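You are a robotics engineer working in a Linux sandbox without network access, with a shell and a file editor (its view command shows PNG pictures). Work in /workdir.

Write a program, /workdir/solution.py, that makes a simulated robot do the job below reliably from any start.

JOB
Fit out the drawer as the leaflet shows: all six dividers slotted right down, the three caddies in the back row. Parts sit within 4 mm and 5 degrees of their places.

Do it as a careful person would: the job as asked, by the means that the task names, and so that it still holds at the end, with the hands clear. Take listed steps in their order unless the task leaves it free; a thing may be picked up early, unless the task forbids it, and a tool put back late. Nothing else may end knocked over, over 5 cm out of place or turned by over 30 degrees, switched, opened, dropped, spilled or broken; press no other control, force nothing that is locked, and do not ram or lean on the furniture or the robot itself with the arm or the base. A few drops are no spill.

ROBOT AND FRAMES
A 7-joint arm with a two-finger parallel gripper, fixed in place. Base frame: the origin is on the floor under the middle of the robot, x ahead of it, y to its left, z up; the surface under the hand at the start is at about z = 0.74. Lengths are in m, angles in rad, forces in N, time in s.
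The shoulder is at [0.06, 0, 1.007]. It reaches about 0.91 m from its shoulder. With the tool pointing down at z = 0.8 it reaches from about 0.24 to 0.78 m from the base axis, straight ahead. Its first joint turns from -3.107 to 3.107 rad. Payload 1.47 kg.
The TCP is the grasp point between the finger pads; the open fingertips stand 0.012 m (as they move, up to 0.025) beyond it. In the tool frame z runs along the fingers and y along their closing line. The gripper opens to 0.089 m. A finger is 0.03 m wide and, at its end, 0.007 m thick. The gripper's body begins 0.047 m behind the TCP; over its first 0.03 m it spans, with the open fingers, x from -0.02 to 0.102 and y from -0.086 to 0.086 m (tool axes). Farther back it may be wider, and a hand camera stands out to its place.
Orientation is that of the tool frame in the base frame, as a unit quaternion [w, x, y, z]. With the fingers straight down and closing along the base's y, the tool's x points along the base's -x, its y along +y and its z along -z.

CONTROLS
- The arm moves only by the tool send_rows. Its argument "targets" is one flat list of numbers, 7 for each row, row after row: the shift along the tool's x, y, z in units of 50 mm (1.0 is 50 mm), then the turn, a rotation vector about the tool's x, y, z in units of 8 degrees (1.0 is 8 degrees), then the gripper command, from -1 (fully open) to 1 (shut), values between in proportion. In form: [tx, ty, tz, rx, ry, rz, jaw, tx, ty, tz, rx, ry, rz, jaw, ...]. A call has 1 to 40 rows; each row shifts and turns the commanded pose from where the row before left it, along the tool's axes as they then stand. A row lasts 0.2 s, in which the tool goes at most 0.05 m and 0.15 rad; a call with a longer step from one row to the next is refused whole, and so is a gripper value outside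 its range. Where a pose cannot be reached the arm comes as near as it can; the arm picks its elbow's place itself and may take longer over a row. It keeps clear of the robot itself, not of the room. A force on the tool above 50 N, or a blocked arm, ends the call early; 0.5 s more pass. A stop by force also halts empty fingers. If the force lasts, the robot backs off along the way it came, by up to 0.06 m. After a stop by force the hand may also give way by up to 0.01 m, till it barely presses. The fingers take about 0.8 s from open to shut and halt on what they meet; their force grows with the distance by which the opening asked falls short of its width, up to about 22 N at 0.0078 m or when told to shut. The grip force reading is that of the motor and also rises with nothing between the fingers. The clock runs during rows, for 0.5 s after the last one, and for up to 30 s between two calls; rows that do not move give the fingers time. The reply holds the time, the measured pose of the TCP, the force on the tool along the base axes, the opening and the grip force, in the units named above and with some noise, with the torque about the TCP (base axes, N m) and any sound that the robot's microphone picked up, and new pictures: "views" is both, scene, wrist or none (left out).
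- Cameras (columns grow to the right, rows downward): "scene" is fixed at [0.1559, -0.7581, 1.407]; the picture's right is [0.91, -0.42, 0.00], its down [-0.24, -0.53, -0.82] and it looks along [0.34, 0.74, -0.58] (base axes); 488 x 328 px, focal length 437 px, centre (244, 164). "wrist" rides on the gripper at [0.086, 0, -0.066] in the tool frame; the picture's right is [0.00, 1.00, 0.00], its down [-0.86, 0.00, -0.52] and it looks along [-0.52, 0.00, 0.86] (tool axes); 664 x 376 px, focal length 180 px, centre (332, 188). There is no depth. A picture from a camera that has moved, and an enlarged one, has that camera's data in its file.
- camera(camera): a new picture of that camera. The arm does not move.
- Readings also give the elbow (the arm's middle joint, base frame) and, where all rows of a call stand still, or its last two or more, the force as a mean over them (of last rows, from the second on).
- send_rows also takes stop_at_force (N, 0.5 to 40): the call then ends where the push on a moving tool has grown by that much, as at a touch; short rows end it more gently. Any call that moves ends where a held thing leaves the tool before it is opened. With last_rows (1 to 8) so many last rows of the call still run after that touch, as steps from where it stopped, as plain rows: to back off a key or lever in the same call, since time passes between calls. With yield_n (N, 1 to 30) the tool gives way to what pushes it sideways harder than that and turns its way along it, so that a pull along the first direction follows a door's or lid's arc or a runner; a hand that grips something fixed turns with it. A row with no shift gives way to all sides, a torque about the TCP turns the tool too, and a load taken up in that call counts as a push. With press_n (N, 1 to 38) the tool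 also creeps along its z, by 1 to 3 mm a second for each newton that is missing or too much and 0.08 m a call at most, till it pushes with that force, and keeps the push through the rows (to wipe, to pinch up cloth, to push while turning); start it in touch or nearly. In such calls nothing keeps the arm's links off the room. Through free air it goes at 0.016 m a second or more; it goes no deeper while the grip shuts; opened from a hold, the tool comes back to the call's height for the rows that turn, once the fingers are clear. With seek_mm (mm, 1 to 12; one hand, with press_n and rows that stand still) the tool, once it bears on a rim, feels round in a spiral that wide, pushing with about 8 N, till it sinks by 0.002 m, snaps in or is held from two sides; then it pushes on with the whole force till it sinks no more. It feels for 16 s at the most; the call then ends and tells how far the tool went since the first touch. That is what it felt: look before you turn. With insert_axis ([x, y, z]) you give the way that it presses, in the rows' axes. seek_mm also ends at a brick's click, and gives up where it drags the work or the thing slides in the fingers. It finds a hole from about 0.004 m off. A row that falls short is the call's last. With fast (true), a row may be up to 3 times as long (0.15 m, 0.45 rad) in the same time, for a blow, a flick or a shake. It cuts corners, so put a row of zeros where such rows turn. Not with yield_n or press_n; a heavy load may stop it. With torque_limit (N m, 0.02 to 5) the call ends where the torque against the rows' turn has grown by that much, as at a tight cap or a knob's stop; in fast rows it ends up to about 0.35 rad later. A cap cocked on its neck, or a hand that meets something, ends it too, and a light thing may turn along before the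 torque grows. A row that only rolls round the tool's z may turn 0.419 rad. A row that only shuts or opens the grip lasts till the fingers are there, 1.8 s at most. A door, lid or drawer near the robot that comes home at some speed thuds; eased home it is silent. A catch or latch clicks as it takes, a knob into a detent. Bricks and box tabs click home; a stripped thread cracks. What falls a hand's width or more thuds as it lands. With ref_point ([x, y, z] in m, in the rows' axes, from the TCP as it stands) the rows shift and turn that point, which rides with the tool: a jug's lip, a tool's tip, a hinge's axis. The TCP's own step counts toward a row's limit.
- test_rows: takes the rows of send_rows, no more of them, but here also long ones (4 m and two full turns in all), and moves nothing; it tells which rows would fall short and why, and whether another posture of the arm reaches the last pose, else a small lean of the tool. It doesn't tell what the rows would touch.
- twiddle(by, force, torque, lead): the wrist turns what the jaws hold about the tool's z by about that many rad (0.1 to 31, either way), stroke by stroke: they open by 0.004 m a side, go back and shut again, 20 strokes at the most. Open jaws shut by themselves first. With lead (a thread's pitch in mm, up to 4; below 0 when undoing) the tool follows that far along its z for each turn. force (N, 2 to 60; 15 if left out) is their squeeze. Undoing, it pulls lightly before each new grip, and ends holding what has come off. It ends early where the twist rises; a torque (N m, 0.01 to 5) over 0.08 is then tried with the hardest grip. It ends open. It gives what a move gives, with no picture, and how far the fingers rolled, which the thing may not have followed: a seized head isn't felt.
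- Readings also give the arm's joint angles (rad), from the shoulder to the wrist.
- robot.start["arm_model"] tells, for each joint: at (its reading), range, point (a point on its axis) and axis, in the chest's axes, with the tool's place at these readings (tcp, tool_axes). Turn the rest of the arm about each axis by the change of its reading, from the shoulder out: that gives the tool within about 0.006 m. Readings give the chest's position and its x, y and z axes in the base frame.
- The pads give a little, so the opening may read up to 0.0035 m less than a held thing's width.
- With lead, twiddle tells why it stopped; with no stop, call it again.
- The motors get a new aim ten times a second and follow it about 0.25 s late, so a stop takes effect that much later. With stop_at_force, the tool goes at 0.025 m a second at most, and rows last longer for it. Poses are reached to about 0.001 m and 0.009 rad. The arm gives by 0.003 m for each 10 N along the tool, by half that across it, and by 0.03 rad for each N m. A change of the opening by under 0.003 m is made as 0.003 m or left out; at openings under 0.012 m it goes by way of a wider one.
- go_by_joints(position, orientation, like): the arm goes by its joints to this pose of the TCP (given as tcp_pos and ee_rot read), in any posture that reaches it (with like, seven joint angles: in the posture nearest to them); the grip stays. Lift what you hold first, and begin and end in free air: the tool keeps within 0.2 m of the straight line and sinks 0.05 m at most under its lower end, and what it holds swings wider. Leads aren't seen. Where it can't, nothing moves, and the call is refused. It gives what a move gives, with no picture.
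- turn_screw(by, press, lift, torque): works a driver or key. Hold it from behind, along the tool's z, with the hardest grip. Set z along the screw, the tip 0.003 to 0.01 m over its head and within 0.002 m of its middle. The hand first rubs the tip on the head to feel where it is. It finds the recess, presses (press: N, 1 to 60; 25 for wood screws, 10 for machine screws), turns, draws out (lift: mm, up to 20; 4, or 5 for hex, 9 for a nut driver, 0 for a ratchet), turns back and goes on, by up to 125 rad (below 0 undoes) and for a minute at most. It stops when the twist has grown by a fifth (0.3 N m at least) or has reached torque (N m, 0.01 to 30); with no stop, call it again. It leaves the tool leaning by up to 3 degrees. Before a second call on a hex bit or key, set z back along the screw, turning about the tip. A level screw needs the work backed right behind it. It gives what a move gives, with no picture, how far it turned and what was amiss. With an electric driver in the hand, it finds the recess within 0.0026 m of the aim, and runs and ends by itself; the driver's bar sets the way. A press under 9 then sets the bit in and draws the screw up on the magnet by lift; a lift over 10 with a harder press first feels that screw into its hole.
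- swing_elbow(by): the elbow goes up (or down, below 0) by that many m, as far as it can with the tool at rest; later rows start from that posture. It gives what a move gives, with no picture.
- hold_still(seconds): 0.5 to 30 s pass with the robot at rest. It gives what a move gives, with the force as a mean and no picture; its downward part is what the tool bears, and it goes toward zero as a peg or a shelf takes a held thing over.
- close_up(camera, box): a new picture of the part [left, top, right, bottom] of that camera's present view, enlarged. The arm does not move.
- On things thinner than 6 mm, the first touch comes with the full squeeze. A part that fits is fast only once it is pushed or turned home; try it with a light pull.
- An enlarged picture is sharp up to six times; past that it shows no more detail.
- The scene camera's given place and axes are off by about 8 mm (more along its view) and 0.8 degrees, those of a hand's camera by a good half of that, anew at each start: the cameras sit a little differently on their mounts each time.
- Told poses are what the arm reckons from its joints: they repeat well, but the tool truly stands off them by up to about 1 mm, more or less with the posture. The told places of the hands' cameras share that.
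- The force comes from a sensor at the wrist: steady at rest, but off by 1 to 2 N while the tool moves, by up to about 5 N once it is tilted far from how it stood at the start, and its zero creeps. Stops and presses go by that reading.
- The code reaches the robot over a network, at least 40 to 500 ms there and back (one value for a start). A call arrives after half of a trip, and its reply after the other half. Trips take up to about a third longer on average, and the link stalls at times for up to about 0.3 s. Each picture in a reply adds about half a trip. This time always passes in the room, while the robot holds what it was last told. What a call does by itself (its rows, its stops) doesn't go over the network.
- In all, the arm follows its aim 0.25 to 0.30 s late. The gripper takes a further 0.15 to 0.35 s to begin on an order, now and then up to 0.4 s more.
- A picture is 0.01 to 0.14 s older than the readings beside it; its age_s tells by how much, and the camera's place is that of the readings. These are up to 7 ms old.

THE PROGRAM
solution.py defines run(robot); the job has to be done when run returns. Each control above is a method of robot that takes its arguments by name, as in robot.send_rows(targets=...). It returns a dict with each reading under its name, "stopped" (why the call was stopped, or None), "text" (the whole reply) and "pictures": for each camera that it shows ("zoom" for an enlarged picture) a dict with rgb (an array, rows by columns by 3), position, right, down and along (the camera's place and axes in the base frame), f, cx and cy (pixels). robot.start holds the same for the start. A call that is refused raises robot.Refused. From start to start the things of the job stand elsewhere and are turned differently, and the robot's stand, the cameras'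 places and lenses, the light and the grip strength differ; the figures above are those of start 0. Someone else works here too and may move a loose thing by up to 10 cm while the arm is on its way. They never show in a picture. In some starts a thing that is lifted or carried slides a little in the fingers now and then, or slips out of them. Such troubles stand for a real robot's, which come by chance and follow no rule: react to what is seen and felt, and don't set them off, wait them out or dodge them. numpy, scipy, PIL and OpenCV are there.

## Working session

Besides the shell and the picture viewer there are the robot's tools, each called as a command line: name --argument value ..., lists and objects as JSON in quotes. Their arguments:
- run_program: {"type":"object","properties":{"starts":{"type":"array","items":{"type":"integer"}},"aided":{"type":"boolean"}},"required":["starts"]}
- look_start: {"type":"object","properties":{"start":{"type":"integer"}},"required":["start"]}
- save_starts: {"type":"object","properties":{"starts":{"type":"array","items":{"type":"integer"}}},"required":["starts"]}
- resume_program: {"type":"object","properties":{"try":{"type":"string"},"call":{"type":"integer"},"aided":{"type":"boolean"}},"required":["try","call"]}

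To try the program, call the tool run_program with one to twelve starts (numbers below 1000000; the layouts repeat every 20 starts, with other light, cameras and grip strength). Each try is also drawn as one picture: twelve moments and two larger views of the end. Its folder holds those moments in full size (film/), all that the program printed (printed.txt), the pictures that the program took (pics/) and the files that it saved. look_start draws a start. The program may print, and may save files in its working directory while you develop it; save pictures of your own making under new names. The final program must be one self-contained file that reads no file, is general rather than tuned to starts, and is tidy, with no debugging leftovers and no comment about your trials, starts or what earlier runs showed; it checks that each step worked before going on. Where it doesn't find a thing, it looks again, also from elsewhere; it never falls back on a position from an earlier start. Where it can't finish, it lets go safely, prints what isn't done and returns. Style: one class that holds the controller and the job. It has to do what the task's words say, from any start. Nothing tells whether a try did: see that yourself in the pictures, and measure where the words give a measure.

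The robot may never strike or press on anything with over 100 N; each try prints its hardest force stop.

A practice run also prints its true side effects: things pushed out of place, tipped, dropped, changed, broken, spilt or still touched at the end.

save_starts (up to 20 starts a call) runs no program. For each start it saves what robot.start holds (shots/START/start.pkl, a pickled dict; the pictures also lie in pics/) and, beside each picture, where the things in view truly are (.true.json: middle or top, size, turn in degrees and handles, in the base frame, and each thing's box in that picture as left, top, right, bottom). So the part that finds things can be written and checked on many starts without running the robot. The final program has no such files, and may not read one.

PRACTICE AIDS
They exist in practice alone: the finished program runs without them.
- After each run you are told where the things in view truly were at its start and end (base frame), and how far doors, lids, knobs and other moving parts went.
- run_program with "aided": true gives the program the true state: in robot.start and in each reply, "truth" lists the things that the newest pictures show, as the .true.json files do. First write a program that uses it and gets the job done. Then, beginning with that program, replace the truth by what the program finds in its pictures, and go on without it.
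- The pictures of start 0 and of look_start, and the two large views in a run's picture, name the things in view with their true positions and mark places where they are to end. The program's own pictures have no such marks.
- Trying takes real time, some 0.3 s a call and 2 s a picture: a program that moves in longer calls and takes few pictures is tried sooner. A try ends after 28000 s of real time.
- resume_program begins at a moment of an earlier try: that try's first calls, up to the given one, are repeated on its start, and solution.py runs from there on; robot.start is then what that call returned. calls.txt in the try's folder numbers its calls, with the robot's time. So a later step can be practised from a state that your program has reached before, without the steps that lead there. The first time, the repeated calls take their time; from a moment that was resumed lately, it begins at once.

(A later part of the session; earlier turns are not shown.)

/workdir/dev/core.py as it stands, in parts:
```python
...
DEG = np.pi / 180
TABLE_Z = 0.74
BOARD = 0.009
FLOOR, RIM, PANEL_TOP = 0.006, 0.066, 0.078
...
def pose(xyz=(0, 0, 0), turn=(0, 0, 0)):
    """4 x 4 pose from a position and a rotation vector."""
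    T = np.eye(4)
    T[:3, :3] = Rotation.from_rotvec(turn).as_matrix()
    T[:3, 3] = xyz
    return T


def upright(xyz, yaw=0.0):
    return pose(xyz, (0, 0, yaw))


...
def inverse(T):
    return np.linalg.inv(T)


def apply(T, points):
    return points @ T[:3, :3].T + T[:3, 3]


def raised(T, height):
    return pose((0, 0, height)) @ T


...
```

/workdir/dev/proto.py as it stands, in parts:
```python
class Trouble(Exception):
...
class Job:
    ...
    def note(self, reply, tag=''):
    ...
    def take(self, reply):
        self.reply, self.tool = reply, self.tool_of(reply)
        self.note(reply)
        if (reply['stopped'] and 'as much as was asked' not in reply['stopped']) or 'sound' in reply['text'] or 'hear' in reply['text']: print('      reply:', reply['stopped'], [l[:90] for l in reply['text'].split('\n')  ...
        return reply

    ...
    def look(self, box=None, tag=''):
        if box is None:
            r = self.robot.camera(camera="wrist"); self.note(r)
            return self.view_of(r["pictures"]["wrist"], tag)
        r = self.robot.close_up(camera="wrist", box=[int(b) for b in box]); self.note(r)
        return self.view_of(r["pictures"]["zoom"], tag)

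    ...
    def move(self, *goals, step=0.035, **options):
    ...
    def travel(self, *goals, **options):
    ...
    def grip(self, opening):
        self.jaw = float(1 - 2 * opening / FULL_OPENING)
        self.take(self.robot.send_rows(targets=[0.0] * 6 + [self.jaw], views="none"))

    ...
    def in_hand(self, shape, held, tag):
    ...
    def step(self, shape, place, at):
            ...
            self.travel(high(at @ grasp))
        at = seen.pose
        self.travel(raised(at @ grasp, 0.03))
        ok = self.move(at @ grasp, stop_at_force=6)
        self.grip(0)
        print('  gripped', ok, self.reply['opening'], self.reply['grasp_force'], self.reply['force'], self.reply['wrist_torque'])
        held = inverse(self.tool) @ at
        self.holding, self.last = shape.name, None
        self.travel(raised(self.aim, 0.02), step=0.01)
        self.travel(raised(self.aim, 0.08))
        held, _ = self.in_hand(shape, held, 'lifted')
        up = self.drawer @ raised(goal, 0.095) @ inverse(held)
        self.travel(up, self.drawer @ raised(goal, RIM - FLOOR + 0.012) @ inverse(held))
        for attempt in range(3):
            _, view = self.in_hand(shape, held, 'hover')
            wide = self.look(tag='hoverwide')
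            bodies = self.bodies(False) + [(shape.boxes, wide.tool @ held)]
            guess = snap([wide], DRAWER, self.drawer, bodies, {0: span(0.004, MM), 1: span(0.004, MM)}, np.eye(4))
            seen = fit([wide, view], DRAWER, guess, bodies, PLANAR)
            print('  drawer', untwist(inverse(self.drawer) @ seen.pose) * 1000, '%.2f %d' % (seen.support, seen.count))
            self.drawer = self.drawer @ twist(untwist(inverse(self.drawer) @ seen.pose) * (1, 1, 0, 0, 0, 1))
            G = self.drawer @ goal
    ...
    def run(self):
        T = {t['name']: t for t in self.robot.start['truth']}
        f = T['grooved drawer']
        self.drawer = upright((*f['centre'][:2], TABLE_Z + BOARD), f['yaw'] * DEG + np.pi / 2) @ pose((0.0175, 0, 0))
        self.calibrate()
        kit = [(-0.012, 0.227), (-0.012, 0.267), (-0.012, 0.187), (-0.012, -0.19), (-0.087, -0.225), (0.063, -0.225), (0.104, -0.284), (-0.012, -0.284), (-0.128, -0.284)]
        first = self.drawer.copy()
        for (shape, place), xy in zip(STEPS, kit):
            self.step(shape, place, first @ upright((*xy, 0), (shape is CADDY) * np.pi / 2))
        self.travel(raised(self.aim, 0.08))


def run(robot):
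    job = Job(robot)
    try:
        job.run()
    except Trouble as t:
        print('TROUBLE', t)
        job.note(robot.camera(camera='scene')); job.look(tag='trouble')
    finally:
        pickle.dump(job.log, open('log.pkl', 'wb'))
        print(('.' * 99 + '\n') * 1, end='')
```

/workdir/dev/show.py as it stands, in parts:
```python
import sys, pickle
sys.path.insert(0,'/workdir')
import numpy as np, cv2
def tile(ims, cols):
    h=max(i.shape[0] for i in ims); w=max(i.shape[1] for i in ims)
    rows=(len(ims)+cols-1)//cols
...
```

View /workdir/runs/012_start7/film.png

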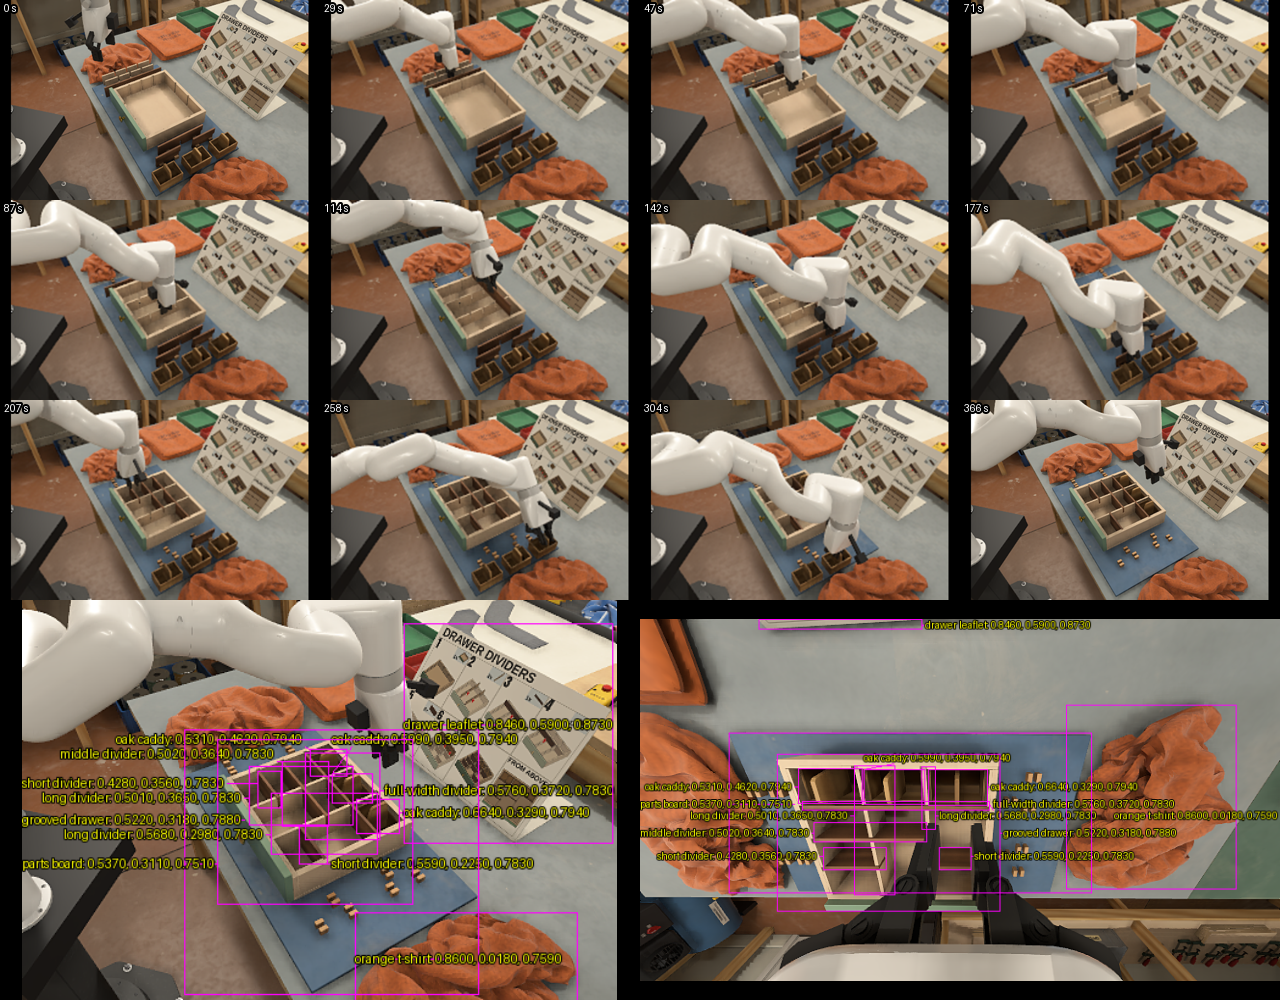

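```bash
cd /workdir; python - <<'E'
s=open('dev/proto.py').read()
s=s.replace("""        f = T['grooved drawer']
        self.drawer = upright((*f['centre'][:2], TABLE_Z + BOARD), f['yaw'] * DEG + np.pi / 2) @ pose((0.0175, 0, 0))
""","""        if 'grooved drawer' in T:
            f = T['grooved drawer']
            self.drawer = upright((*f['centre'][:2], TABLE_Z + BOARD), f['yaw'] * DEG + np.pi / 2) @ pose((0.0175, 0, 0))
        else:
            f = T['full-width divider']
            self.drawer = upright((*f['centre'][:2], TABLE_Z + BOARD), f['yaw'] * DEG) @ pose((0.012, -0.187, 0))
""")
s=s.replace("""        self.travel(raised(self.aim, 0.02), step=0.01)
        self.travel(raised(self.aim, 0.08))
        held, _ = self.in_hand(shape, held, 'lifted')
        up = self.drawer @ raised(goal, 0.095) @ inverse(held)
        self.travel(up, self.drawer @ raised(goal, RIM - FLOOR + 0.012) @ inverse(held))
""","""        self.note(self.reply)
        first = self.last
        self.in_hand(shape, held, 'gripped')
        def slid(tag):
            self.look(tag=tag)
            d = self.lastc - apply(self.tool, first[0] / 1000)
            if np.linalg.norm(d) > 0.0022 or self.reply['opening'] < 0.003:
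                print('  EVENT', tag, self.reply['time'], d * 1000, self.last, self.reply['opening'], self.reply['grasp_force'], self.reply['force'])
                self.in_hand(shape, held, 'slid')
                if self.reply['opening'] < 0.003: 
                    self.take(self.robot.hold_still(seconds=1)); self.travel(raised(self.aim, 0.05)); raise Trouble('lost')
                if tag != 'low': self.travel(raised(self.aim, 0.03), raised(at @ inverse(held), 0.13))
                self.travel(raised(at @ inverse(held), 0.017 - d[2]))
                self.move(raised(at @ inverse(held), -d[2] - 0.002), step=0.004, stop_at_force=6)
                self.grip(0.022); self.holding = None
                self.travel(raised(self.aim, 0.06))
                return True
        self.travel(raised(self.aim, 0.02), step=0.01)
        if slid('low'): return self.step(shape, place, at)
        self.travel(raised(self.aim, 0.08))
        if slid('high'): return self.step(shape, place, at)
        held, _ = self.in_hand(shape, held, 'lifted')
        up = self.drawer @ raised(goal, 0.11) @ inverse(held)
        self.travel(up)
        if slid('carried'): return self.step(shape, place, at)
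        self.travel(self.drawer @ raised(goal, RIM - FLOOR + 0.012) @ inverse(held))
        if slid('lowered'): return self.step(shape, place, at)
""")
s=s.replace("        print(('.' * 99 + '\\n') * 1, end='')\n","")
s=s.replace("    job = Job(robot)\n","""    import sys
    out = sys.stdout
    sys.stdout = open('full.txt', 'w')
    job = Job(robot)
""")
s+="""        sys.stdout.close(); sys.stdout = out
        for l in open('full.txt'):
            if any(k in l for k in ('EVENT', 'SLID', 'MOVED', 'reply', 'TROUBLE', 'MISS')): print(l[:200].strip())
"""
open('dev/proto.py','w').write(s)
E
cat dev/core.py dev/proto.py > solution.py; python -c "import solution"
```

```text
(no output)
```

run_program --starts '[0,1,2,3,4,9,10,11,12,13,14,15]' --aided true

```text
start 0: the program ran to its end; ended at 167 s after 140 calls; force stops 0; side effects: drawer middle is still touched; picture: runs/013_start0/film.png
truly, at the start (base frame, m): long divider middle [0.45, 0.272, 0.777], turned 0.0 degrees; long divider middle [0.45, 0.232, 0.777], turned 0.0 degrees; full-width divider middle [0.45, 0.193, 0.777], turned 0.0 degrees; middle divider middle [0.45, -0.184, 0.777], turned 0.0 degrees; short divider middle [0.375, -0.219, 0.777], turned 0.0 degrees; short divider middle [0.525, -0.22, 0.777], turned 0.0 degrees; oak caddy middle [0.334, -0.278, 0.788], turned 0.0 degrees; oak caddy middle [0.45, -0.279, 0.788], turned 0.0 degrees; oak caddy middle [0.566, -0.279, 0.788], turned 0.0 degrees; grooved drawer middle [0.444, 0.005, 0.788], turned -90.0 degrees; parts board middle [0.45, -0.01, 0.751], turned -90.0 degrees; orange t-shirt middle [0.47, -0.445, 0.759], its own corners (two of the hem, then the upper outer ends) [[0.542, -0.399,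 0.742], [0.561, -0.41, 0.742], [0.508, -0.495, 0.741], [0.534, -0.493, 0.742]], the middle of its top edge [0.375, -0.456, 0.761], 23% lying open
truly, at the end (base frame, m): long divider middle [0.463, -0.042, 0.783], turned 0.0 degrees; long divider middle [0.462, 0.053, 0.783], turned 0.0 degrees; full-width divider middle [0.52, 0.005, 0.783], turned 90.0 degrees; middle divider middle [0.462, 0.054, 0.855], turned -90.0 degrees; short divider middle [0.375, -0.22, 0.777], turned 0.0 degrees; short divider middle [0.525, -0.22, 0.777], turned 0.0 degrees; oak caddy middle [0.334, -0.279, 0.788], turned 0.0 degrees; oak caddy middle [0.45, -0.279, 0.788], turned 0.0 degrees; oak caddy middle [0.566, -0.279, 0.788], turned 0.0 degrees; grooved drawer middle [0.444, 0.005, 0.788], turned -90.0 degrees; parts board middle [0.45, -0.01, 0.751], turned -90.0 degrees; orange t-shirt middle [0.47, 0.428, 0.757], its own corners (two of the hem, then the upper outer ends) [[0.346, 0.386, 0.742], [0.306, 0.417, 0.742], [0.427, 0.5, 0.741], [0.399, 0.502, 0.741]], the middle of its top edge [0.583, 0.407, 0.742], 25% lying open; drawer leaflet middle [0.876, -0.099, 0.873], turned -79.0 degrees
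TROUBLE no entry

start 1: the program ran to its end; ended at 104 s after 82 calls; force stops 0; side effects: none; picture: runs/013_start1/film.png
truly, at the start (base frame, m): long divider middle [0.267, 0.511, 0.777], turned 45.0 degrees; long divider middle [0.295, 0.483, 0.777], turned 45.0 degrees; full-width divider middle [0.323, 0.454, 0.777], turned 45.0 degrees; middle divider middle [0.59, 0.188, 0.777], turned 45.0 degrees; short divider middle [0.562, 0.11, 0.777], turned 45.0 degrees; short divider middle [0.668, 0.216, 0.777], turned 45.0 degrees; oak caddy middle [0.575, 0.039, 0.788], turned 45.0 degrees; oak caddy middle [0.657, 0.122, 0.788], turned 45.0 degrees; oak caddy middle [0.738, 0.204, 0.788], turned 45.0 degrees; grooved drawer middle [0.451, 0.318, 0.788], turned -45.0 degrees; parts board middle [0.467, 0.311, 0.751], turned -45.0 degrees
truly, at the end (base frame, m): long divider middle [0.497, 0.297, 0.783], turned 45.0 degrees; long divider middle [0.43, 0.363, 0.783], turned 45.0 degrees; full-width divider middle [0.324, 0.456, 0.777], turned 45.0 degrees; middle divider middle [0.59, 0.188, 0.777], turned 45.0 degrees; short divider middle [0.562, 0.11, 0.777], turned 45.0 degrees; short divider middle [0.668, 0.216, 0.777], turned 45.0 degrees; oak caddy middle [0.574, 0.039, 0.788], turned 45.0 degrees; oak caddy middle [0.656, 0.122, 0.788], turned 45.0 degrees; oak caddy middle [0.738, 0.204, 0.788], turned 45.0 degrees; grooved drawer middle [0.451, 0.318, 0.788], turned -45.0 degrees; parts board middle [0.467, 0.311, 0.751], turned -45.0 degrees; orange t-shirt middle [0.171, 0.635, 0.757], its own corners (two of the hem, then the upper outer ends) [[0.113, 0.518, 0.742], [0.062, 0.511, 0.742], [0.089, 0.656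, 0.741], [0.069, 0.637, 0.741]], the middle of its top edge [0.265, 0.7, 0.742], 25% lying open
reply: stopped in row 3: the held thing left the tool; the commanded pose is now the measured one ['time: 103.3', 'force: [0.2, -0.4, 0.4]', 'opening: 0.0']
MISS [ 0.  0.  0. -0. -0. -0.] time: 103.3
TROUBLE move

start 2: the program ran to its end; ended at 232 s after 174 calls; force stops 0; side effects: drawer middle is still touched; picture: runs/013_start2/film.png
truly, at the start (base frame, m): long divider middle [0.196, 0.582, 0.777], turned 45.0 degrees; long divider middle [0.224, 0.553, 0.777], turned 45.0 degrees; full-width divider middle [0.253, 0.525, 0.777], turned 45.0 degrees; middle divider middle [0.519, 0.259, 0.777], turned 45.0 degrees; short divider middle [0.491, 0.181, 0.777], turned 45.0 degrees; short divider middle [0.597, 0.287, 0.777], turned 45.0 degrees; oak caddy middle [0.504, 0.11, 0.788], turned 45.0 degrees; oak caddy middle [0.586, 0.192, 0.788], turned 45.0 degrees; oak caddy middle [0.668, 0.274, 0.788], turned 45.0 degrees; orange t-shirt middle [0.718, 0.089, 0.759], its own corners (two of the hem, then the upper outer ends) [[0.736, 0.172, 0.742], [0.757, 0.178, 0.742], [0.78, 0.08, 0.741], [0.797, 0.1, 0.742]], the middle of its top edge [0.658, 0.014, 0.761], 23% lying open
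truly, at the end (base frame, m): long divider middle [0.427, 0.368, 0.783], turned 45.0 degrees; long divider middle [0.36, 0.435, 0.783], turned 45.0 degrees; full-width divider middle [0.434, 0.443, 0.783], turned 135.0 degrees; middle divider middle [0.357, 0.436, 0.857], turned -45.0 degrees; short divider middle [0.491, 0.181, 0.777], turned 45.0 degrees; short divider middle [0.597, 0.287, 0.777], turned 45.0 degrees; oak caddy middle [0.504, 0.11, 0.788], turned 45.0 degrees; oak caddy middle [0.586, 0.192, 0.788], turned 45.0 degrees; oak caddy middle [0.668, 0.274, 0.788], turned 45.0 degrees; grooved drawer middle [0.38, 0.388, 0.788], turned -45.0 degrees; parts board middle [0.396, 0.382, 0.751], turned -45.0 degrees; drawer leaflet middle [0.624, 0.631, 0.873], turned -36.0 degrees; orange t-shirt middle [0.101, 0.706, 0.757], its own corners (two of the hem, then the upper outer ends) [[0.042, 0.588, 0.742], [-0.008, 0.582, 0.742], [0.019, 0.726, 0.741], [-0.002, 0.708, 0.741]], the middle of its top edge [0.195, 0.77, 0.742], 25% lying open
EVENT lowered 160.5 [-0.11 -1.34 -1.75] (array([-29.91,  -0.65,  27.2 ]), 0) 0.0059 27.6 [0.3, 0.2, -0.4]
SLID 201.6 middle divider [-29.37  -0.29  24.65] tilt 3 [0.805, 0.871]
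TROUBLE no entry

start 3: the program ran to its end; ended at 108 s after 102 calls; force stops 0; side effects: drawer cross is still touched; picture: runs/013_start3/film.png
truly, at the start (base frame, m): long divider middle [0.161, 0.617, 0.777], turned 45.0 degrees; long divider middle [0.189, 0.589, 0.777], turned 45.0 degrees; full-width divider middle [0.217, 0.56, 0.777], turned 45.0 degrees; middle divider middle [0.484, 0.294, 0.777], turned 45.0 degrees; short divider middle [0.456, 0.216, 0.777], turned 45.0 degrees; short divider middle [0.562, 0.322, 0.777], turned 45.0 degrees; oak caddy middle [0.468, 0.145, 0.788], turned 45.0 degrees; oak caddy middle [0.55, 0.228, 0.788], turned 45.0 degrees; oak caddy middle [0.632, 0.31, 0.788], turned 45.0 degrees; grooved drawer middle [0.345, 0.424, 0.788], turned -45.0 degrees; orange t-shirt middle [0.683, 0.124, 0.759], its own corners (two of the hem, then the upper outer ends) [[0.701, 0.207, 0.742], [0.722, 0.213, 0.742], [0.744, 0.115, 0.741], [0.761, 0.135, 0.742]], the middle of its top edge [0.623, 0.049, 0.761], 23% lying open
truly, at the end (base frame, m): long divider middle [0.391, 0.404, 0.783], turned 45.0 degrees; long divider middle [0.324, 0.47, 0.783], turned 45.0 degrees; full-width divider middle [0.398, 0.478, 0.783], turned 135.0 degrees; middle divider middle [0.484, 0.294, 0.777], turned 45.0 degrees; short divider middle [0.456, 0.216, 0.777], turned 45.0 degrees; short divider middle [0.562, 0.322, 0.777], turned 45.0 degrees; oak caddy middle [0.468, 0.146, 0.788], turned 45.0 degrees; oak caddy middle [0.55, 0.228, 0.788], turned 45.0 degrees; oak caddy middle [0.632, 0.31, 0.788], turned 45.0 degrees; grooved drawer middle [0.345, 0.424, 0.788], turned -45.0 degrees; parts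 board middle [0.36, 0.417, 0.751], turned -45.0 degrees; drawer leaflet middle [0.622, 0.637, 0.873], turned -39.0 degrees; orange t-shirt middle [0.065, 0.741, 0.757], its own corners (two of the hem, then the upper outer ends) [[0.006, 0.624, 0.742], [-0.044, 0.617, 0.742], [-0.017, 0.762, 0.741], [-0.038, 0.743, 0.741]], the middle of its top edge [0.159, 0.806, 0.742], 25% lying open
SLID 95.3 full-width divider [-28.45  -0.12  17.25] tilt 3 [0.805, 0.876]
SLID 104.3 full-width divider [-28.     0.05  16.54] tilt 0 [0.755, 0.811]
TROUBLE stuck

start 4: the program ran to its end; ended at 396 s after 316 calls; force stops 0; side effects: none; picture: runs/013_start4/film.png
truly, at the start (base frame, m): long divider middle [0.196, 0.582, 0.777], turned 45.0 degrees; long divider middle [0.224, 0.553, 0.777], turned 45.0 degrees; full-width divider middle [0.253, 0.525, 0.777], turned 45.0 degrees; middle divider middle [0.519, 0.259, 0.777], turned 45.0 degrees; short divider middle [0.491, 0.181, 0.777], turned 45.0 degrees; short divider middle [0.597, 0.287, 0.777], turned 45.0 degrees; oak caddy middle [0.504, 0.11, 0.788], turned 45.0 degrees; oak caddy middle [0.586, 0.192, 0.788], turned 45.0 degrees; oak caddy middle [0.668, 0.274, 0.788], turned 45.0 degrees
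truly, at the end (base frame, m): long divider middle [0.427, 0.369, 0.783], turned 45.0 degrees; long divider middle [0.36, 0.435, 0.783], turned 45.0 degrees; full-width divider middle [0.434, 0.443, 0.783], turned 135.0 degrees; middle divider middle [0.361, 0.434, 0.783], turned -45.0 degrees; short divider middle [0.287, 0.426, 0.783], turned -45.0 degrees; short divider middle [0.418, 0.296, 0.783], turned 135.0 degrees; oak caddy middle [0.523, 0.4, 0.794], turned 135.0 degrees; oak caddy middle [0.457, 0.465, 0.794], turned 135.0 degrees; oak caddy middle [0.39, 0.532, 0.794], turned 135.0 degrees; grooved drawer middle [0.38, 0.388, 0.788], turned -45.0 degrees; parts board middle [0.396, 0.382, 0.751], turned -45.0 degrees; drawer leaflet middle [0.706, 0.579, 0.873], turned -33.0 degrees; orange t-shirt middle [0.718, 0.089, 0.759], its own corners (two of the hem, then the upper outer ends) [[0.736, 0.172, 0.742], [0.757, 0.178, 0.742], [0.78, 0.08, 0.741], [0.797, 0.1, 0.742]], the middle of its top edge [0.658, 0.014, 0.761], 23% lying open
SLID 71.2 long divider [ 0.44  0.33 32.3 ] tilt 0 [0.859, 0.916]
EVENT carried 71.2 [ 0.03 -0.17 -5.8 ] (array([ 0.44,  0.33, 32.3 ]), 0) 0.006 21.5 [0.5, 0.0, -0.3]
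SLID 89.8 long divider [ 0.57  0.39 41.6 ] tilt 0 [0.753, 0.81]
EVENT low 89.8 [  0.6   0.5 -14.8] (array([ 0.57,  0.39, 41.6 ]), 0) 0.006 21.2 [0.5, 0.0, -0.7]

start 9: the program ran to its end; ended at 205 s after 165 calls; force stops 0; side effects: none; picture: runs/013_start9/film.png
truly, at the start (base frame, m): long divider middle [0.45, 0.222, 0.777], turned 0.0 degrees; long divider middle [0.45, 0.182, 0.777], turned 0.0 degrees; full-width divider middle [0.45, 0.142, 0.777], turned 0.0 degrees; middle divider middle [0.45, -0.235, 0.777], turned 0.0 degrees; short divider middle [0.375, -0.27, 0.777], turned 0.0 degrees; short divider middle [0.525, -0.27, 0.777], turned 0.0 degrees; oak caddy middle [0.334, -0.329, 0.788], turned 0.0 degrees; oak caddy middle [0.45, -0.329, 0.788], turned 0.0 degrees; oak caddy middle [0.566, -0.329, 0.788], turned 0.0 degrees; orange t-shirt middle [0.47, -0.495, 0.759], its own corners (two of the hem, then the upper outer ends) [[0.542, -0.449, 0.742], [0.561, -0.46, 0.742], [0.508, -0.545, 0.741], [0.534, -0.543, 0.742]], the middle of its top edge [0.375, -0.506, 0.761], 23% lying open; grooved drawer middle [0.443, -0.045, 0.788], turned -90.0 degrees; parts board middle [0.45, -0.06, 0.751], turned -90.0 degrees
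truly, at the end (base frame, m): long divider middle [0.462, -0.092, 0.783], turned 0.0 degrees; long divider middle [0.462, 0.003, 0.783], turned 0.0 degrees; full-width divider middle [0.52, -0.044, 0.783], turned -90.0 degrees; middle divider middle [0.462, 0.001, 0.783], turned -90.0 degrees; short divider middle [0.373, -0.262, 0.784], turned 0.0 degrees; short divider middle [0.525, -0.27, 0.777], turned 0.0 degrees; oak caddy middle [0.334, -0.329, 0.788], turned 0.0 degrees; oak caddy middle [0.45, -0.329, 0.788], turned 0.0 degrees; oak caddy middle [0.566, -0.329, 0.788], turned 0.0 degrees; grooved drawer middle [0.443, -0.045, 0.788], turned -90.0 degrees; parts board middle [0.45, -0.06, 0.751], turned -90.0 degrees; orange t-shirt middle [0.47, -0.495, 0.759], its own corners (two of the hem, then the upper outer ends) [[0.542, -0.449, 0.742], [0.561, -0.46, 0.742], [0.508, -0.545, 0.741], [0.534, -0.543, 0.742]], the middle of its top edge [0.375, -0.506, 0.761], 23% lying open; drawer leaflet middle [0.783, -0.154, 0.873], turned -81.0 degrees
SLID 63.6 long divider [ 1.18  0.04 39.  ] tilt 0 [0.756, 0.813]
EVENT low 63.6 [  0.4   -0.25 -12.2 ] (array([ 1.18,  0.04, 39.  ]), 0) 0.0061 27.4 [-0.1, 0.6, -1.1]
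SLID 198.8 short divider [ 0.64  0.22 30.41] tilt 1 [0.859, 0.916]
EVENT carried 198.8 [-0.13 -0.23 -4.9 ] (array([ 0.64,  0.22, 30.41]), 1) 0.0061 27.8 [0.1, 0.2, -0.6]
reply: None ['time: 203.1', 'force: [0.3, 0.6, 0.1]', 'opening: 0.0', 'heard: thud']
reply: stopped in row 1: the held thing left the tool; the commanded pose is now the measured one ['time: 203.9', 'force: [0.4, 0.4, 0.1]', 'opening: 0.0']
MISS [-0.  0.  0. -0.  0. -0.] time: 203.9
TROUBLE move

start 10: the program ran to its end; ended at 552 s after 347 calls; force stops 0; side effects: none; picture: runs/013_start10/film.png
truly, at the start (base frame, m): long divider middle [0.231, 0.617, 0.777], turned 45.0 degrees; long divider middle [0.26, 0.589, 0.777], turned 45.0 degrees; full-width divider middle [0.288, 0.56, 0.777], turned 45.0 degrees; middle divider middle [0.555, 0.294, 0.777], turned 45.0 degrees; short divider middle [0.526, 0.216, 0.777], turned 45.0 degrees; short divider middle [0.632, 0.322, 0.777], turned 45.0 degrees; oak caddy middle [0.539, 0.146, 0.788], turned 45.0 degrees; oak caddy middle [0.621, 0.228, 0.788], turned 45.0 degrees; oak caddy middle [0.703, 0.31, 0.788], turned 45.0 degrees; grooved drawer middle [0.416, 0.424, 0.788], turned -45.0 degrees
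truly, at the end (base frame, m): long divider middle [0.462, 0.404, 0.783], turned 45.0 degrees; long divider middle [0.396, 0.47, 0.783], turned 45.0 degrees; full-width divider middle [0.317, 0.554, 0.777], turned 42.0 degrees; middle divider middle [0.555, 0.294, 0.777], turned 45.0 degrees; short divider middle [0.526, 0.216, 0.777], turned 45.0 degrees; short divider middle [0.632, 0.322, 0.777], turned 45.0 degrees; oak caddy middle [0.539, 0.146, 0.788], turned 45.0 degrees; oak caddy middle [0.621, 0.228, 0.788], turned 45.0 degrees; oak caddy middle [0.703, 0.31, 0.788], turned 45.0 degrees; grooved drawer middle [0.416, 0.424, 0.788], turned -45.0 degrees; parts board middle [0.431, 0.417, 0.751], turned -45.0 degrees; orange t-shirt middle [0.136, 0.741, 0.757], its own corners (two of the hem, then the upper outer ends) [[0.077, 0.624, 0.742], [0.027, 0.617, 0.742], [0.054, 0.762, 0.741], [0.033, 0.743, 0.741]], the middle of its top edge [0.23, 0.806, 0.742], 25% lying open; drawer leaflet middle [0.685, 0.643, 0.873], turned -46.0 degrees
ilt 0 [0.749, 0.805]
SLID 327.1 full-width divider [-28.8   -0.34  16.33] tilt 0 [0.864, 0.921]
EVENT carried 327.1 [ 1.2  -4.61 -0.85] (array([-28.8 ,  -0.34,  16.33]), 0) 0.0061 28.0 [-0.1, 0.1, -0.5]
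SLID 332.7 full-width divider [-27.77   1.41  19.61] tilt 2 [0.871, 0.937]
SLID None full-width divider [-28.5    0.08  15.62] tilt 0 [0.864, 0.92]
EVENT carried 361.9 [ 0.56 -2.8  -0.31] (array([-28.5 ,   0.08,  15.62]), 0) 0.0061 27.8 [-0.3, -0.1, -0.5]
SLID 367.6 full-width divider [-25.89   2.07  16.46] tilt 0 [0.878, 0.935]
SLID 388.2 full-width divider [-35.05   1.84  34.39] tilt 0 [0.749, 0.805]
EVENT low 388.2 [  0.1   0.4 -19. ] (array([-35.05,   1.84,  34.39]), 0) 0.0061 27.5 [0.3, 0.3, -0.7]
SLID 394.5 full-width divider [-34.29   2.13  31.94] tilt 0 [0.749, 0.805]
SLID 415.6 full-width divider [-29.02   0.1   16.11] tilt 0 [0.865, 0.921]
EVENT carried 415.6 [ 0.83 -3.06 -0.71] (array([-29.02,   0.1 ,  16.11]), 0) 0.0061 27.7 [-0.3, -0.3, -0.6]
SLID 421.1 full-width divider [-26.19   2.31  16.65] tilt 0 [0.88, 0.936]
SLID 439.5 full-width divider [-35.35   1.84  34.89] tilt 0 [0.749, 0.805]
EVENT low 439.5 [  0.8   0.5 -20.2] (array([-35.35,   1.84,  34.89]), 0) 0.0061 6.6 [0.3, 0.5, -0.3]
SLID 442.0 full-width divider [-40.75   2.17  51.4 ] tilt 1 [0.749, 0.805]
SLID 443.1 full-width divider [-39.1    1.82  47.85] tilt 0 [0.749, 0.805]
reply: stopped in row 1: the held thing left the tool; the commanded pose is now the measured one ['time: 443.1', 'force: [0.2, 0.1, 0.0]', 'opening: 0.0']
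SLID 465.2 full-width divider [-29.84   0.09  20.51] tilt 3 [0.852, 0.923]
EVENT carried 465.2 [ 1.07 -3.04 -4.37] (array([-29.84,   0.09,  20.51]), 3) 0.0061 28.0 [-0.6, 0.3, -0.7]
SLID 471.6 full-width divider [-27.57   1.53  21.18] tilt 3 [0.868, 0.937]
SLID 475.5 full-width divider [-27.78   1.76  19.45] tilt 0 [0.749, 0.805]
SLID 491.5 full-width divider [-31.2    1.81  19.45] tilt 2 [0.76, 0.826]
EVENT low 491.5 [ 1.1  0.7 -6.7] (array([-31.2 ,   1.81,  19.45]), 2) 0.0061 27.3 [0.0, 0.6, -0.1]
SLID 518.6 full-width divider [-32.93   0.65  18.2 ] tilt 2 [0.856, 0.923]
EVENT carried 518.6 [ 0.34 -2.69 -3.97] (array([-32.93,   0.65,  18.2 ]), 2) 0.0061 27.6 [-0.1, 0.1, -0.5]
SLID 527.0 full-width divider [-30.21   1.69  18.48] tilt 2 [0.761, 0.828]
reply: stopped in row 5: the held thing left the tool; the commanded pose is now the measured one ['time: 550.0', 'force: [-0.6, 0.4, 0.3]', 'opening: 0.0']
MISS [-0.  0. -0.  0. -0.  0.] time: 550.0
TROUBLE move

start 11: the program ran to its end; ended at 160 s after 121 calls; force stops 0; side effects: drawer cross is still touched; picture: runs/013_start11/film.png
truly, at the start (base frame, m): long divider middle [0.196, 0.582, 0.777], turned 45.0 degrees; long divider middle [0.224, 0.553, 0.777], turned 45.0 degrees; full-width divider middle [0.253, 0.525, 0.777], turned 45.0 degrees; middle divider middle [0.519, 0.259, 0.777], turned 45.0 degrees; short divider middle [0.491, 0.181, 0.777], turned 45.0 degrees; short divider middle [0.597, 0.287, 0.777], turned 45.0 degrees; oak caddy middle [0.504, 0.11, 0.788], turned 45.0 degrees; oak caddy middle [0.586, 0.192, 0.788], turned 45.0 degrees; oak caddy middle [0.668, 0.274, 0.788], turned 45.0 degrees; grooved drawer middle [0.38, 0.388, 0.788], turned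 -45.0 degrees; parts board middle [0.396, 0.382, 0.751], turned -45.0 degrees
truly, at the end (base frame, m): long divider middle [0.426, 0.367, 0.783], turned 45.0 degrees; long divider middle [0.36, 0.435, 0.783], turned 45.0 degrees; full-width divider middle [0.435, 0.44, 0.855], turned 135.0 degrees; middle divider middle [0.519, 0.259, 0.777], turned 45.0 degrees; short divider middle [0.491, 0.181, 0.777], turned 45.0 degrees; short divider middle [0.597, 0.287, 0.777], turned 45.0 degrees; oak caddy middle [0.504, 0.11, 0.788], turned 45.0 degrees; oak caddy middle [0.586, 0.192, 0.788], turned 45.0 degrees; oak caddy middle [0.668, 0.274, 0.788], turned 45.0 degrees; grooved drawer middle [0.38, 0.388, 0.788], turned -45.0 degrees; parts board middle [0.396, 0.382, 0.751], turned -45.0 degrees; drawer leaflet middle [0.716, 0.565, 0.873], turned -41.0 degrees; orange t-shirt middle [0.101, 0.706, 0.757], its own corners (two of the hem, then the upper outer ends) [[0.042, 0.588, 0.742], [-0.008, 0.582, 0.742], [0.019, 0.726, 0.741], [-0.002, 0.708, 0.741]], the middle of its top edge [0.195, 0.77, 0.742], 25% lying open
TROUBLE no entry

start 12: the program ran to its end; ended at 249 s after 233 calls; force stops 0; side effects: drawer caddy is still touched; picture: runs/013_start12/film.png
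truly, at the start (base frame, m): long divider middle [0.231, 0.476, 0.777], turned 45.0 degrees; long divider middle [0.26, 0.447, 0.777], turned 45.0 degrees; full-width divider middle [0.288, 0.419, 0.777], turned 45.0 degrees; middle divider middle [0.555, 0.153, 0.777], turned 45.0 degrees; short divider middle [0.526, 0.075, 0.777], turned 45.0 degrees; short divider middle [0.632, 0.181, 0.777], turned 45.0 degrees; oak caddy middle [0.539, 0.004, 0.788], turned 45.0 degrees; oak caddy middle [0.621, 0.086, 0.788], turned 45.0 degrees; oak caddy middle [0.703, 0.168, 0.788], turned 45.0 degrees; grooved drawer middle [0.416, 0.282, 0.788], turned -45.0 degrees; parts board middle [0.431, 0.276, 0.751], turned -45.0 degrees; orange t-shirt middle [0.754, -0.017, 0.759], its own corners (two of the hem, then the upper outer ends) [[0.771, 0.066, 0.742], [0.793, 0.072, 0.742], [0.815, -0.026, 0.741], [0.832, -0.006, 0.742]], the middle of its top edge [0.693, -0.092, 0.761], 23% lying open
truly, at the end (base frame, m): long divider middle [0.462, 0.263, 0.783], turned 45.0 degrees; long divider middle [0.395, 0.329, 0.783], turned 45.0 degrees; full-width divider middle [0.47, 0.337, 0.783], turned -45.0 degrees; middle divider middle [0.397, 0.328, 0.783], turned -45.0 degrees; short divider middle [0.322, 0.32, 0.783], turned -45.0 degrees; short divider middle [0.453, 0.189, 0.783], turned 135.0 degrees; oak caddy middle [0.539, 0.004, 0.788], turned 45.0 degrees; oak caddy middle [0.621, 0.086, 0.788], turned 45.0 degrees; oak caddy middle [0.427, 0.426, 0.867], turned 135.0 degrees; grooved drawer middle [0.416, 0.282, 0.788], turned -45.0 degrees; parts board middle [0.431, 0.276, 0.751], turned -45.0 degrees; drawer leaflet middle [0.774, 0.494, 0.873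], turned -35.0 degrees; orange t-shirt middle [0.136, 0.6, 0.757], its own corners (two of the hem, then the upper outer ends) [[0.077, 0.482, 0.742], [0.027, 0.476, 0.742], [0.054, 0.62, 0.741], [0.033, 0.602, 0.741]], the middle of its top edge [0.23, 0.664, 0.742], 25% lying open
TROUBLE no entry

start 13: the program ran to its end; ended at 309 s after 267 calls; force stops 0; side effects: drawer caddy is still touched; picture: runs/013_start13/film.png
truly, at the start (base frame, m): long divider middle [0.45, 0.222, 0.777], turned 0.0 degrees; long divider middle [0.45, 0.182, 0.777], turned 0.0 degrees; full-width divider middle [0.45, 0.143, 0.777], turned 0.0 degrees; middle divider middle [0.45, -0.234, 0.777], turned 0.0 degrees; short divider middle [0.375, -0.269, 0.777], turned 0.0 degrees; short divider middle [0.525, -0.27, 0.777], turned 0.0 degrees; oak caddy middle [0.334, -0.328, 0.788], turned 0.0 degrees; oak caddy middle [0.45, -0.329, 0.788], turned 0.0 degrees; oak caddy middle [0.566, -0.329, 0.788], turned 0.0 degrees; orange t-shirt middle [0.47, -0.495, 0.759], its own corners (two of the hem, then the upper outer ends) [[0.542, -0.449, 0.742], [0.561, -0.46, 0.742], [0.508, -0.545, 0.741], [0.534, -0.543, 0.742]], the middle of its top edge [0.375, -0.506, 0.761], 23% lying open; grooved drawer middle [0.444, -0.045, 0.788], turned -90.0 degrees; parts board middle [0.45, -0.06, 0.751], turned -90.0 degrees
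truly, at the end (base frame, m): long divider middle [0.462, -0.091, 0.783], turned 0.0 degrees; long divider middle [0.462, 0.003, 0.783], turned 0.0 degrees; full-width divider middle [0.52, -0.044, 0.783], turned -90.0 degrees; middle divider middle [0.463, 0.002, 0.783], turned -90.0 degrees; short divider middle [0.405, 0.049, 0.783], turned -90.0 degrees; short divider middle [0.404, -0.137, 0.783], turned 90.0 degrees; oak caddy middle [0.334, -0.328, 0.788], turned 0.0 degrees; oak caddy middle [0.553, -0.044, 0.852], turned 91.0 degrees; oak caddy middle [0.553, 0.05, 0.794], turned 90.0 degrees; grooved drawer middle [0.444, -0.044, 0.788], turned -90.0 degrees; parts board middle [0.45, -0.06, 0.751], turned -90.0 degrees; drawer leaflet middle [0.799, -0.191, 0.873], turned -83.0 degrees; orange t-shirt middle [0.47, 0.378, 0.757], its own corners (two of the hem, then the upper outer ends) [[0.346, 0.336, 0.742], [0.306, 0.367, 0.742], [0.427, 0.45, 0.741], [0.399, 0.452, 0.741]], the middle of its top edge [0.583, 0.357, 0.742], 25% lying open
TROUBLE stuck

start 14: the program ran to its end; ended at 298 s after 198 calls; force stops 0; side effects: none; picture: runs/013_start14/film.png
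truly, at the start (base frame, m): long divider middle [0.267, 0.44, 0.777], turned 45.0 degrees; long divider middle [0.295, 0.412, 0.777], turned 45.0 degrees; full-width divider middle [0.323, 0.384, 0.777], turned 45.0 degrees; middle divider middle [0.59, 0.117, 0.777], turned 45.0 degrees; short divider middle [0.562, 0.039, 0.777], turned 45.0 degrees; short divider middle [0.668, 0.146, 0.777], turned 45.0 degrees; oak caddy middle [0.575, -0.031, 0.788], turned 45.0 degrees; oak caddy middle [0.657, 0.051, 0.788], turned 45.0 degrees; oak caddy middle [0.739, 0.133, 0.788], turned 45.0 degrees; grooved drawer middle [0.451, 0.247, 0.788], turned -45.0 degrees; parts board middle [0.467, 0.241, 0.751], turned -45.0 degrees
truly, at the end (base frame, m): long divider middle [0.497, 0.227, 0.783], turned 45.0 degrees; long divider middle [0.431, 0.294, 0.783], turned 45.0 degrees; full-width divider middle [0.504, 0.302, 0.783], turned -45.0 degrees; middle divider middle [0.431, 0.293, 0.783], turned -45.0 degrees; short divider middle [0.357, 0.285, 0.783], turned -45.0 degrees; short divider middle [0.624, 0.177, 0.782], turned 45.0 degrees; oak caddy middle [0.574, -0.031, 0.788], turned 45.0 degrees; oak caddy middle [0.656, 0.051, 0.788], turned 45.0 degrees; oak caddy middle [0.738, 0.133, 0.788], turned 45.0 degrees; grooved drawer middle [0.451, 0.247, 0.788], turned -45.0 degrees; parts board middle [0.467, 0.241, 0.751], turned -45.0 degrees; orange t-shirt middle [0.789, -0.053, 0.759], its own corners (two of the hem, then the upper outer ends) [[0.807, 0.03, 0.742], [0.828, 0.036, 0.742], [0.851, -0.061, 0.741], [0.868, -0.041, 0.742]], the middle of its top edge [0.729, -0.128, 0.761], 23% lying open; drawer leaflet middle [0.762, 0.508, 0.873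], turned -37.0 degrees
SLID 175.1 middle divider [-29.09   0.54  29.91] tilt 4 [0.856, 0.925]
EVENT carried 175.1 [-1.04  0.1  -3.63] (array([-29.09,   0.54,  29.91]), 4) 0.0061 21.3 [-0.3, -0.3, -0.1]
SLID 184.3 middle divider [-29.15  -0.16  27.63] tilt 1 [0.749, 0.808]
reply: stopped in row 5: the held thing left the tool; the commanded pose is now the measured one ['time: 296.5', 'force: [-0.4, 0.4, 0.4]', 'opening: 0.0', 'heard: thud']
MISS [ 0.  0.  0. -0. -0. -0.] time: 296.5
TROUBLE move

start 15: the program ran to its end; ended at 273 s after 262 calls; force stops 0; side effects: drawer caddy is still touched; picture: runs/013_start15/film.png
truly, at the start (base frame, m): long divider middle [0.302, 0.476, 0.777], turned 45.0 degrees; long divider middle [0.33, 0.447, 0.777], turned 45.0 degrees; full-width divider middle [0.359, 0.419, 0.777], turned 45.0 degrees; middle divider middle [0.625, 0.153, 0.777], turned 45.0 degrees; short divider middle [0.597, 0.075, 0.777], turned 45.0 degrees; short divider middle [0.703, 0.181, 0.777], turned 45.0 degrees; oak caddy middle [0.61, 0.004, 0.788], turned 45.0 degrees; oak caddy middle [0.692, 0.086, 0.788], turned 45.0 degrees; oak caddy middle [0.774, 0.168, 0.788], turned 45.0 degrees; orange t-shirt middle [0.207, 0.6, 0.757], its own corners (two of the hem, then the upper outer ends) [[0.148, 0.482, 0.742], [0.098, 0.476, 0.742], [0.125, 0.62, 0.741], [0.104, 0.602, 0.741]], the middle of its top edge [0.301, 0.664, 0.742], 25% lying open; grooved drawer middle [0.486, 0.282, 0.788], turned -45.0 degrees
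truly, at the end (base frame, m): long divider middle [0.533, 0.263, 0.783], turned 45.0 degrees; long divider middle [0.466, 0.329, 0.783], turned 45.0 degrees; full-width divider middle [0.541, 0.337, 0.783], turned -45.0 degrees; middle divider middle [0.467, 0.329, 0.783], turned -45.0 degrees; short divider middle [0.393, 0.321, 0.783], turned -45.0 degrees; short divider middle [0.524, 0.189, 0.783], turned 135.0 degrees; oak caddy middle [0.61, 0.004, 0.788], turned 45.0 degrees; oak caddy middle [0.563, 0.36, 0.867], turned 135.0 degrees; oak caddy middle [0.496, 0.426, 0.794], turned 135.0 degrees; grooved drawer middle [0.486, 0.283, 0.788], turned -45.0 degrees; parts board middle [0.502, 0.276, 0.751], turned -45.0 degrees; drawer leaflet middle [0.79, 0.447, 0.873], turned -47.0 degrees; orange t-shirt middle [0.207, 0.6, 0.757], its own corners (two of the hem, then the upper outer ends) [[0.148, 0.482, 0.742], [0.098, 0.476, 0.742], [0.125, 0.62, 0.741], [0.104, 0.602, 0.741]], the middle of its top edge [0.301, 0.664, 0.742], 25% lying open
SLID 44.4 long divider [-0.    1.43 27.2 ] tilt 0 [0.755, 0.811]
TROUBLE no entry
```

```bash
cd /workdir; for s in 0 2 11 3; do echo == $s; tac runs/013_start$s/full.txt | sed '/^plan/q' | tac | grep -v 'in hand hover' | cut -c1-135 | sed 's/  */ /g'; done
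```

```text
== 0
plan middle divider 0 0.408364950952526
 seen [-0.27 0.66 0.01 0. -0. -0.22] [0.52 0.15 0.47 1. 1. 2.3 ] 1.00 109
 gripped True 0.0061 21.2 [0.3, 0.4, -0.1] [-0.02, 0.05, -0.02]
 HELD 137.6 middle divider [-30.3 0.79 25.62] tilt 0 [0.749, 0.805]
 in hand gripped [ 4.11 0.32 -0.05 0. 0.03 1.25] err [0.12 0.13 0.29 1. 1. 3.19] support 1.00 29 tool y -0.32
 in hand lifted [4.13 0.42 0. 0. 0. 0.83] err [0.12 0.14 0.29 1. 1. 3.28] support 1.00 29 tool y -0.41
 drawer [ 0.2 0.03 0.28 0.64 0.03 -1.09] 0.85 383
 above A [1.76 0.45 3.09] B [1.67 0.73 8.98] F [0. 0. 0.] T [0. 0. 0.]
 first A [ 1.34 0.19 -2.45] B [1.29 0.21 2.08] F [ 1.3 -0.11 3.3 ] T [ 0.04 0.32 -0.01]
 drawer [-0.12 0.05 0.47 0.37 0.14 0.18] 0.85 387
 above A [1.32 0.11 3.56] B [1.24 0.36 9.17] F [0. 0. 0.] T [0. 0. 0.]
 first A [ 0.9 0.36 -2.75] B [0.84 0.62 1.78] F [ 0.4 -0.2 2.3] T [ 0.05 0.23 -0.01]
 drawer [-0.18 -0.27 0.29 -0.04 0.05 0.6 ] 0.84 375
 above A [1.46 0.62 3.46] B [1.38 0.21 9.07] F [0. 0. 0.] T [0. 0. 0.]
 first A [ 1.01 0.85 -2.92] B [0.95 0.44 1.88] F [0.2 0.1 2.2] T [-0.03 0.25 0.02]
TROUBLE no entry
== 2
plan middle divider 0 0.5014945811282552
 seen [-4.02 -0.48 -0.04 -0. -0.02 -1.24] [0.51 0.15 0.49 1. 1. 2.52] 1.00 109
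 gripped True 0.0059 27.7 [-0.5, 0.8, 0.0] [-0.02, 0.08, 0.04]
 HELD 179.7 middle divider [-29.51 -0.14 26.65] tilt 0 [0.749, 0.805]
 in hand gripped [ 4.82 0.34 -0.04 0. 0.02 2.17] err [0.13 0.13 0.29 1. 1. 3.14] support 1.00 29 tool y -0.33
 in hand lifted [ 4.82 0.38 0.01 -0. -0. 1.97] err [0.12 0.14 0.29 1. 1. 3.19] support 0.97 28 tool y -0.36
 drawer [ 0.16 -0.28 -0.19 0.43 0.32 0.27] 0.87 389
 above A [1.21 0.03 2.75] B [ 1.1 -0.01 9.16] F [0. 0. 0.] T [0. 0. 0.]
 first A [ 1.7 0.16 -0.35] B [1.59 0.47 6.06] F [0.07 0.07 1.1 ] T [-0.02 0.15 0. ]
 pushed A [-0.28 -0.33 -2.05] B [-0.39 -0.37 4.36] F [0.92 0.21 3.2 ] T [ 0.01 0.37 -0.03]
 SLID 201.6 middle divider [-29.37 -0.29 24.65] tilt 3 [0.805, 0.871]
 level A [-0.37 -0.53 -7.24] B [-0.37 -0.56 -7.07] F [0.64 0.35 3.1 ] T [ 0.01 0.37 -0.04]
 drawer [-0.27 -0.06 -0.21 0.37 0.36 0.01] 0.87 400
 above A [ 1.93 -0.47 3.04] B [ 1.81 -0.16 9.95] F [0. 0. 0.] T [0. 0. 0.]
 first A [ 1.72 -0.12 -3.96] B [1.6 0.19 2.95] F [-0.21 0.07 0.1 ] T [-0.01 -0.01 -0. ]
 pushed A [ 0.17 -0.26 -4.16] B [0.04 0.05 2.75] F [-0.07 -0.07 -0. ] T [-0.01 -0.01 -0. ]
 level A [-0.68 0.05 -7.2 ] B [-0.68 0.01 -7.89] F [0.99 0. 2.6 ] T [-0. 0.25 0. ]
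 drawer [-0.09 0.12 -0.1 0.35 0.28 0.27] 0.86 392
 above A [1.65 0.21 3.04] B [ 1.55 -0.04 9.31] F [0. 0. 0.] T [0. 0. 0.]
 first A [ 1.51 0.35 -3.76] B [1.4 0.1 2.51] F [0. 0. 0.] T [0.01 0.01 0. ]
 pushed A [ 0.31 0.56 -3.86] B [0.2 0.31 2.41] F [ 0. 0. -0.1] T [0.01 0.01 0. ]
 level A [-0.18 0.35 -7.72] B [-0.19 -0.09 -8.85] F [-0.14 0.28 2. ] T [ 0.01 0.27 -0.02]
TROUBLE no entry
== 11
plan full-width divider 30 0.5174471434589575
 seen [-1.09 0.44 0.01 0. -0. -0.6 ] [0.94 0.19 0.5 1. 1. 2.48] 0.97 108
 gripped True 0.0061 27.3 [0.9, -0.4, 0.3] [0.02, -0.1, 0.05]
 HELD 107.7 full-width divider [-27.24 0.7 15.32] tilt 0 [0.749, 0.805]
 in hand gripped [ 1.61 -0.15 -0.01 0. 0.01 -0.39] err [0.31 0.2 0.3 1. 1. 2.29] support 1.00 50 tool y 0.15
 in hand lifted [ 1.6 -0.41 0.01 0.01 -0.01 1.59] err [0.31 0.2 0.3 1. 1. 2.26] support 1.00 49 tool y 0.41
 drawer [-0.5 0.26 0.11 0.05 0.41 -1.74] 0.84 524
 above A [ 1.4 -0.06 3.65] B [ 1.3 0.23 11.23] F [0. 0. 0.] T [0. 0. 0.]
 first A [ 1.55 -0.86 -3.22] B [ 1.43 -0.44 5.04] F [ 0.58 -1.41 0.2 ] T [-0.06 0.02 0.21]
 pushed A [ 0.54 -0.88 -3.42] B [0.4 0.1 5.4] F [ 2.55 -1.26 0.9 ] T [-0.05 0.01 0.18]
 level A [ 0.6 -1.01 -7.68] B [ 0.6 -0.51 -7.91] F [ 2. -2.39 1.69] T [-0.09 0.08 0.26]
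 drawer [-0.13 -0.22 0.28 0.07 0.47 -0.09] 0.84 536
 above A [ 2.07 -0.07 3.04] B [ 1.89 -0.4 13.04] F [0. 0. 0.] T [0. 0. 0.]
 first A [ 1.84 -0.98 -3.82] B [ 1.67 -0.59 6.1 ] F [-0.14 -0.71 0.6 ] T [-0.04 0.07 0.11]
 pushed A [ 1.04 -0.64 -3.92] B [0.85 0.3 6.56] F [ 2.27 -1.12 0.8 ] T [-0.04 -0.04 0.16]
 level A [ 0.77 -1.16 -6.93] B [ 0.77 -0.31 -7.08] F [ 1.86 -2.54 1.99] T [-0.09 0.12 0.26]
 drawer [ 0.01 -0.08 0.28 0.17 0.61 -0.73] 0.84 532
 above A [ 1.37 -0.7 3.55] B [ 1.26 -0.11 11.32] F [0. 0. 0.] T [0. 0. 0.]
 first A [ 0.89 -0.41 -3.09] B [0.78 0.49 4.75] F [-0.62 -1.63 0.9 ] T [-0.08 0.15 0.25]
 pushed A [ 0.68 -0.22 -2.88] B [0.55 0.61 5.68] F [ 2.13 -1.54 1.3 ] T [-0.06 0.02 0.23]
 level A [ 0.57 -1.08 -8.39] B [ 0.56 -0.31 -7.69] F [ 2. -1.83 1.8 ] T [-0.07 0.06 0.14]
TROUBLE no entry
== 3
plan full-width divider 30 0.5139537045236279
 seen [ 0.81 -0.19 0.02 -0.22 -0. 4.23] [0.89 0.15 0.5 0.98 1. 1.87] 1.00 187
 gripped True 0.0061 27.7 [-0.5, -0.2, -0.4] [0.04, -0.08, -0.03]
 HELD 84.4 full-width divider [-25.81 0.67 14.32] tilt 0 [0.749, 0.805]
 in hand gripped [ 0.39 -0.97 -0.02 -0.01 0.01 -3.54] err [0.31 0.2 0.3 1. 1. 2.33] support 1.00 49 tool y 0.96
 in hand lifted [ 0.38 -1.04 0. -0. -0.01 -2.28] err [0.32 0.22 0.3 1. 1. 2.43] support 1.00 49 tool y 1.04
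 drawer [1.51 0.73 0.78 0.01 0.64 0.87] 0.87 560
 above A [ 0.86 -1.69 4. ] B [ 0.75 -0.27 11.83] F [0. 0. 0.] T [0. 0. 0.]
 SLID 95.3 full-width divider [-28.45 -0.12 17.25] tilt 3 [0.805, 0.876]
 first A [ 1.37 -0.02 -2.76] B [ 1.26 -0.97 5.18] F [-0. -0.14 0.1 ] T [-0.01 0. 0.02]
 pushed A [-1.05 -0.03 -3.12] B [-1.15 0.17 4.73] F [-0.21 -0.49 0.1 ] T [-0.04 0.01 0.07]
 level A [-0.51 0.13 -8.41] B [-0.51 -0.6 -8.74] F [-0.28 -0.56 0. ] T [ 0.04 -0.03 0.07]
 SLID 104.3 full-width divider [-28. 0.05 16.54] tilt 0 [0.755, 0.811]
 down A [ 0.42 -0.25 -56.27] B [ 0.42 -0.18 -57.4 ] F [-0.71 -0.85 1.4 ] T [0.02 0.15 0.03]
 down A [ 0.84 -0.23 -58.46] B [ 0.83 -0.24 -56.72] F [ 0.43 1.56 10.1 ] T [ 0.06 0.15 -0.03]
TROUBLE stuck
```

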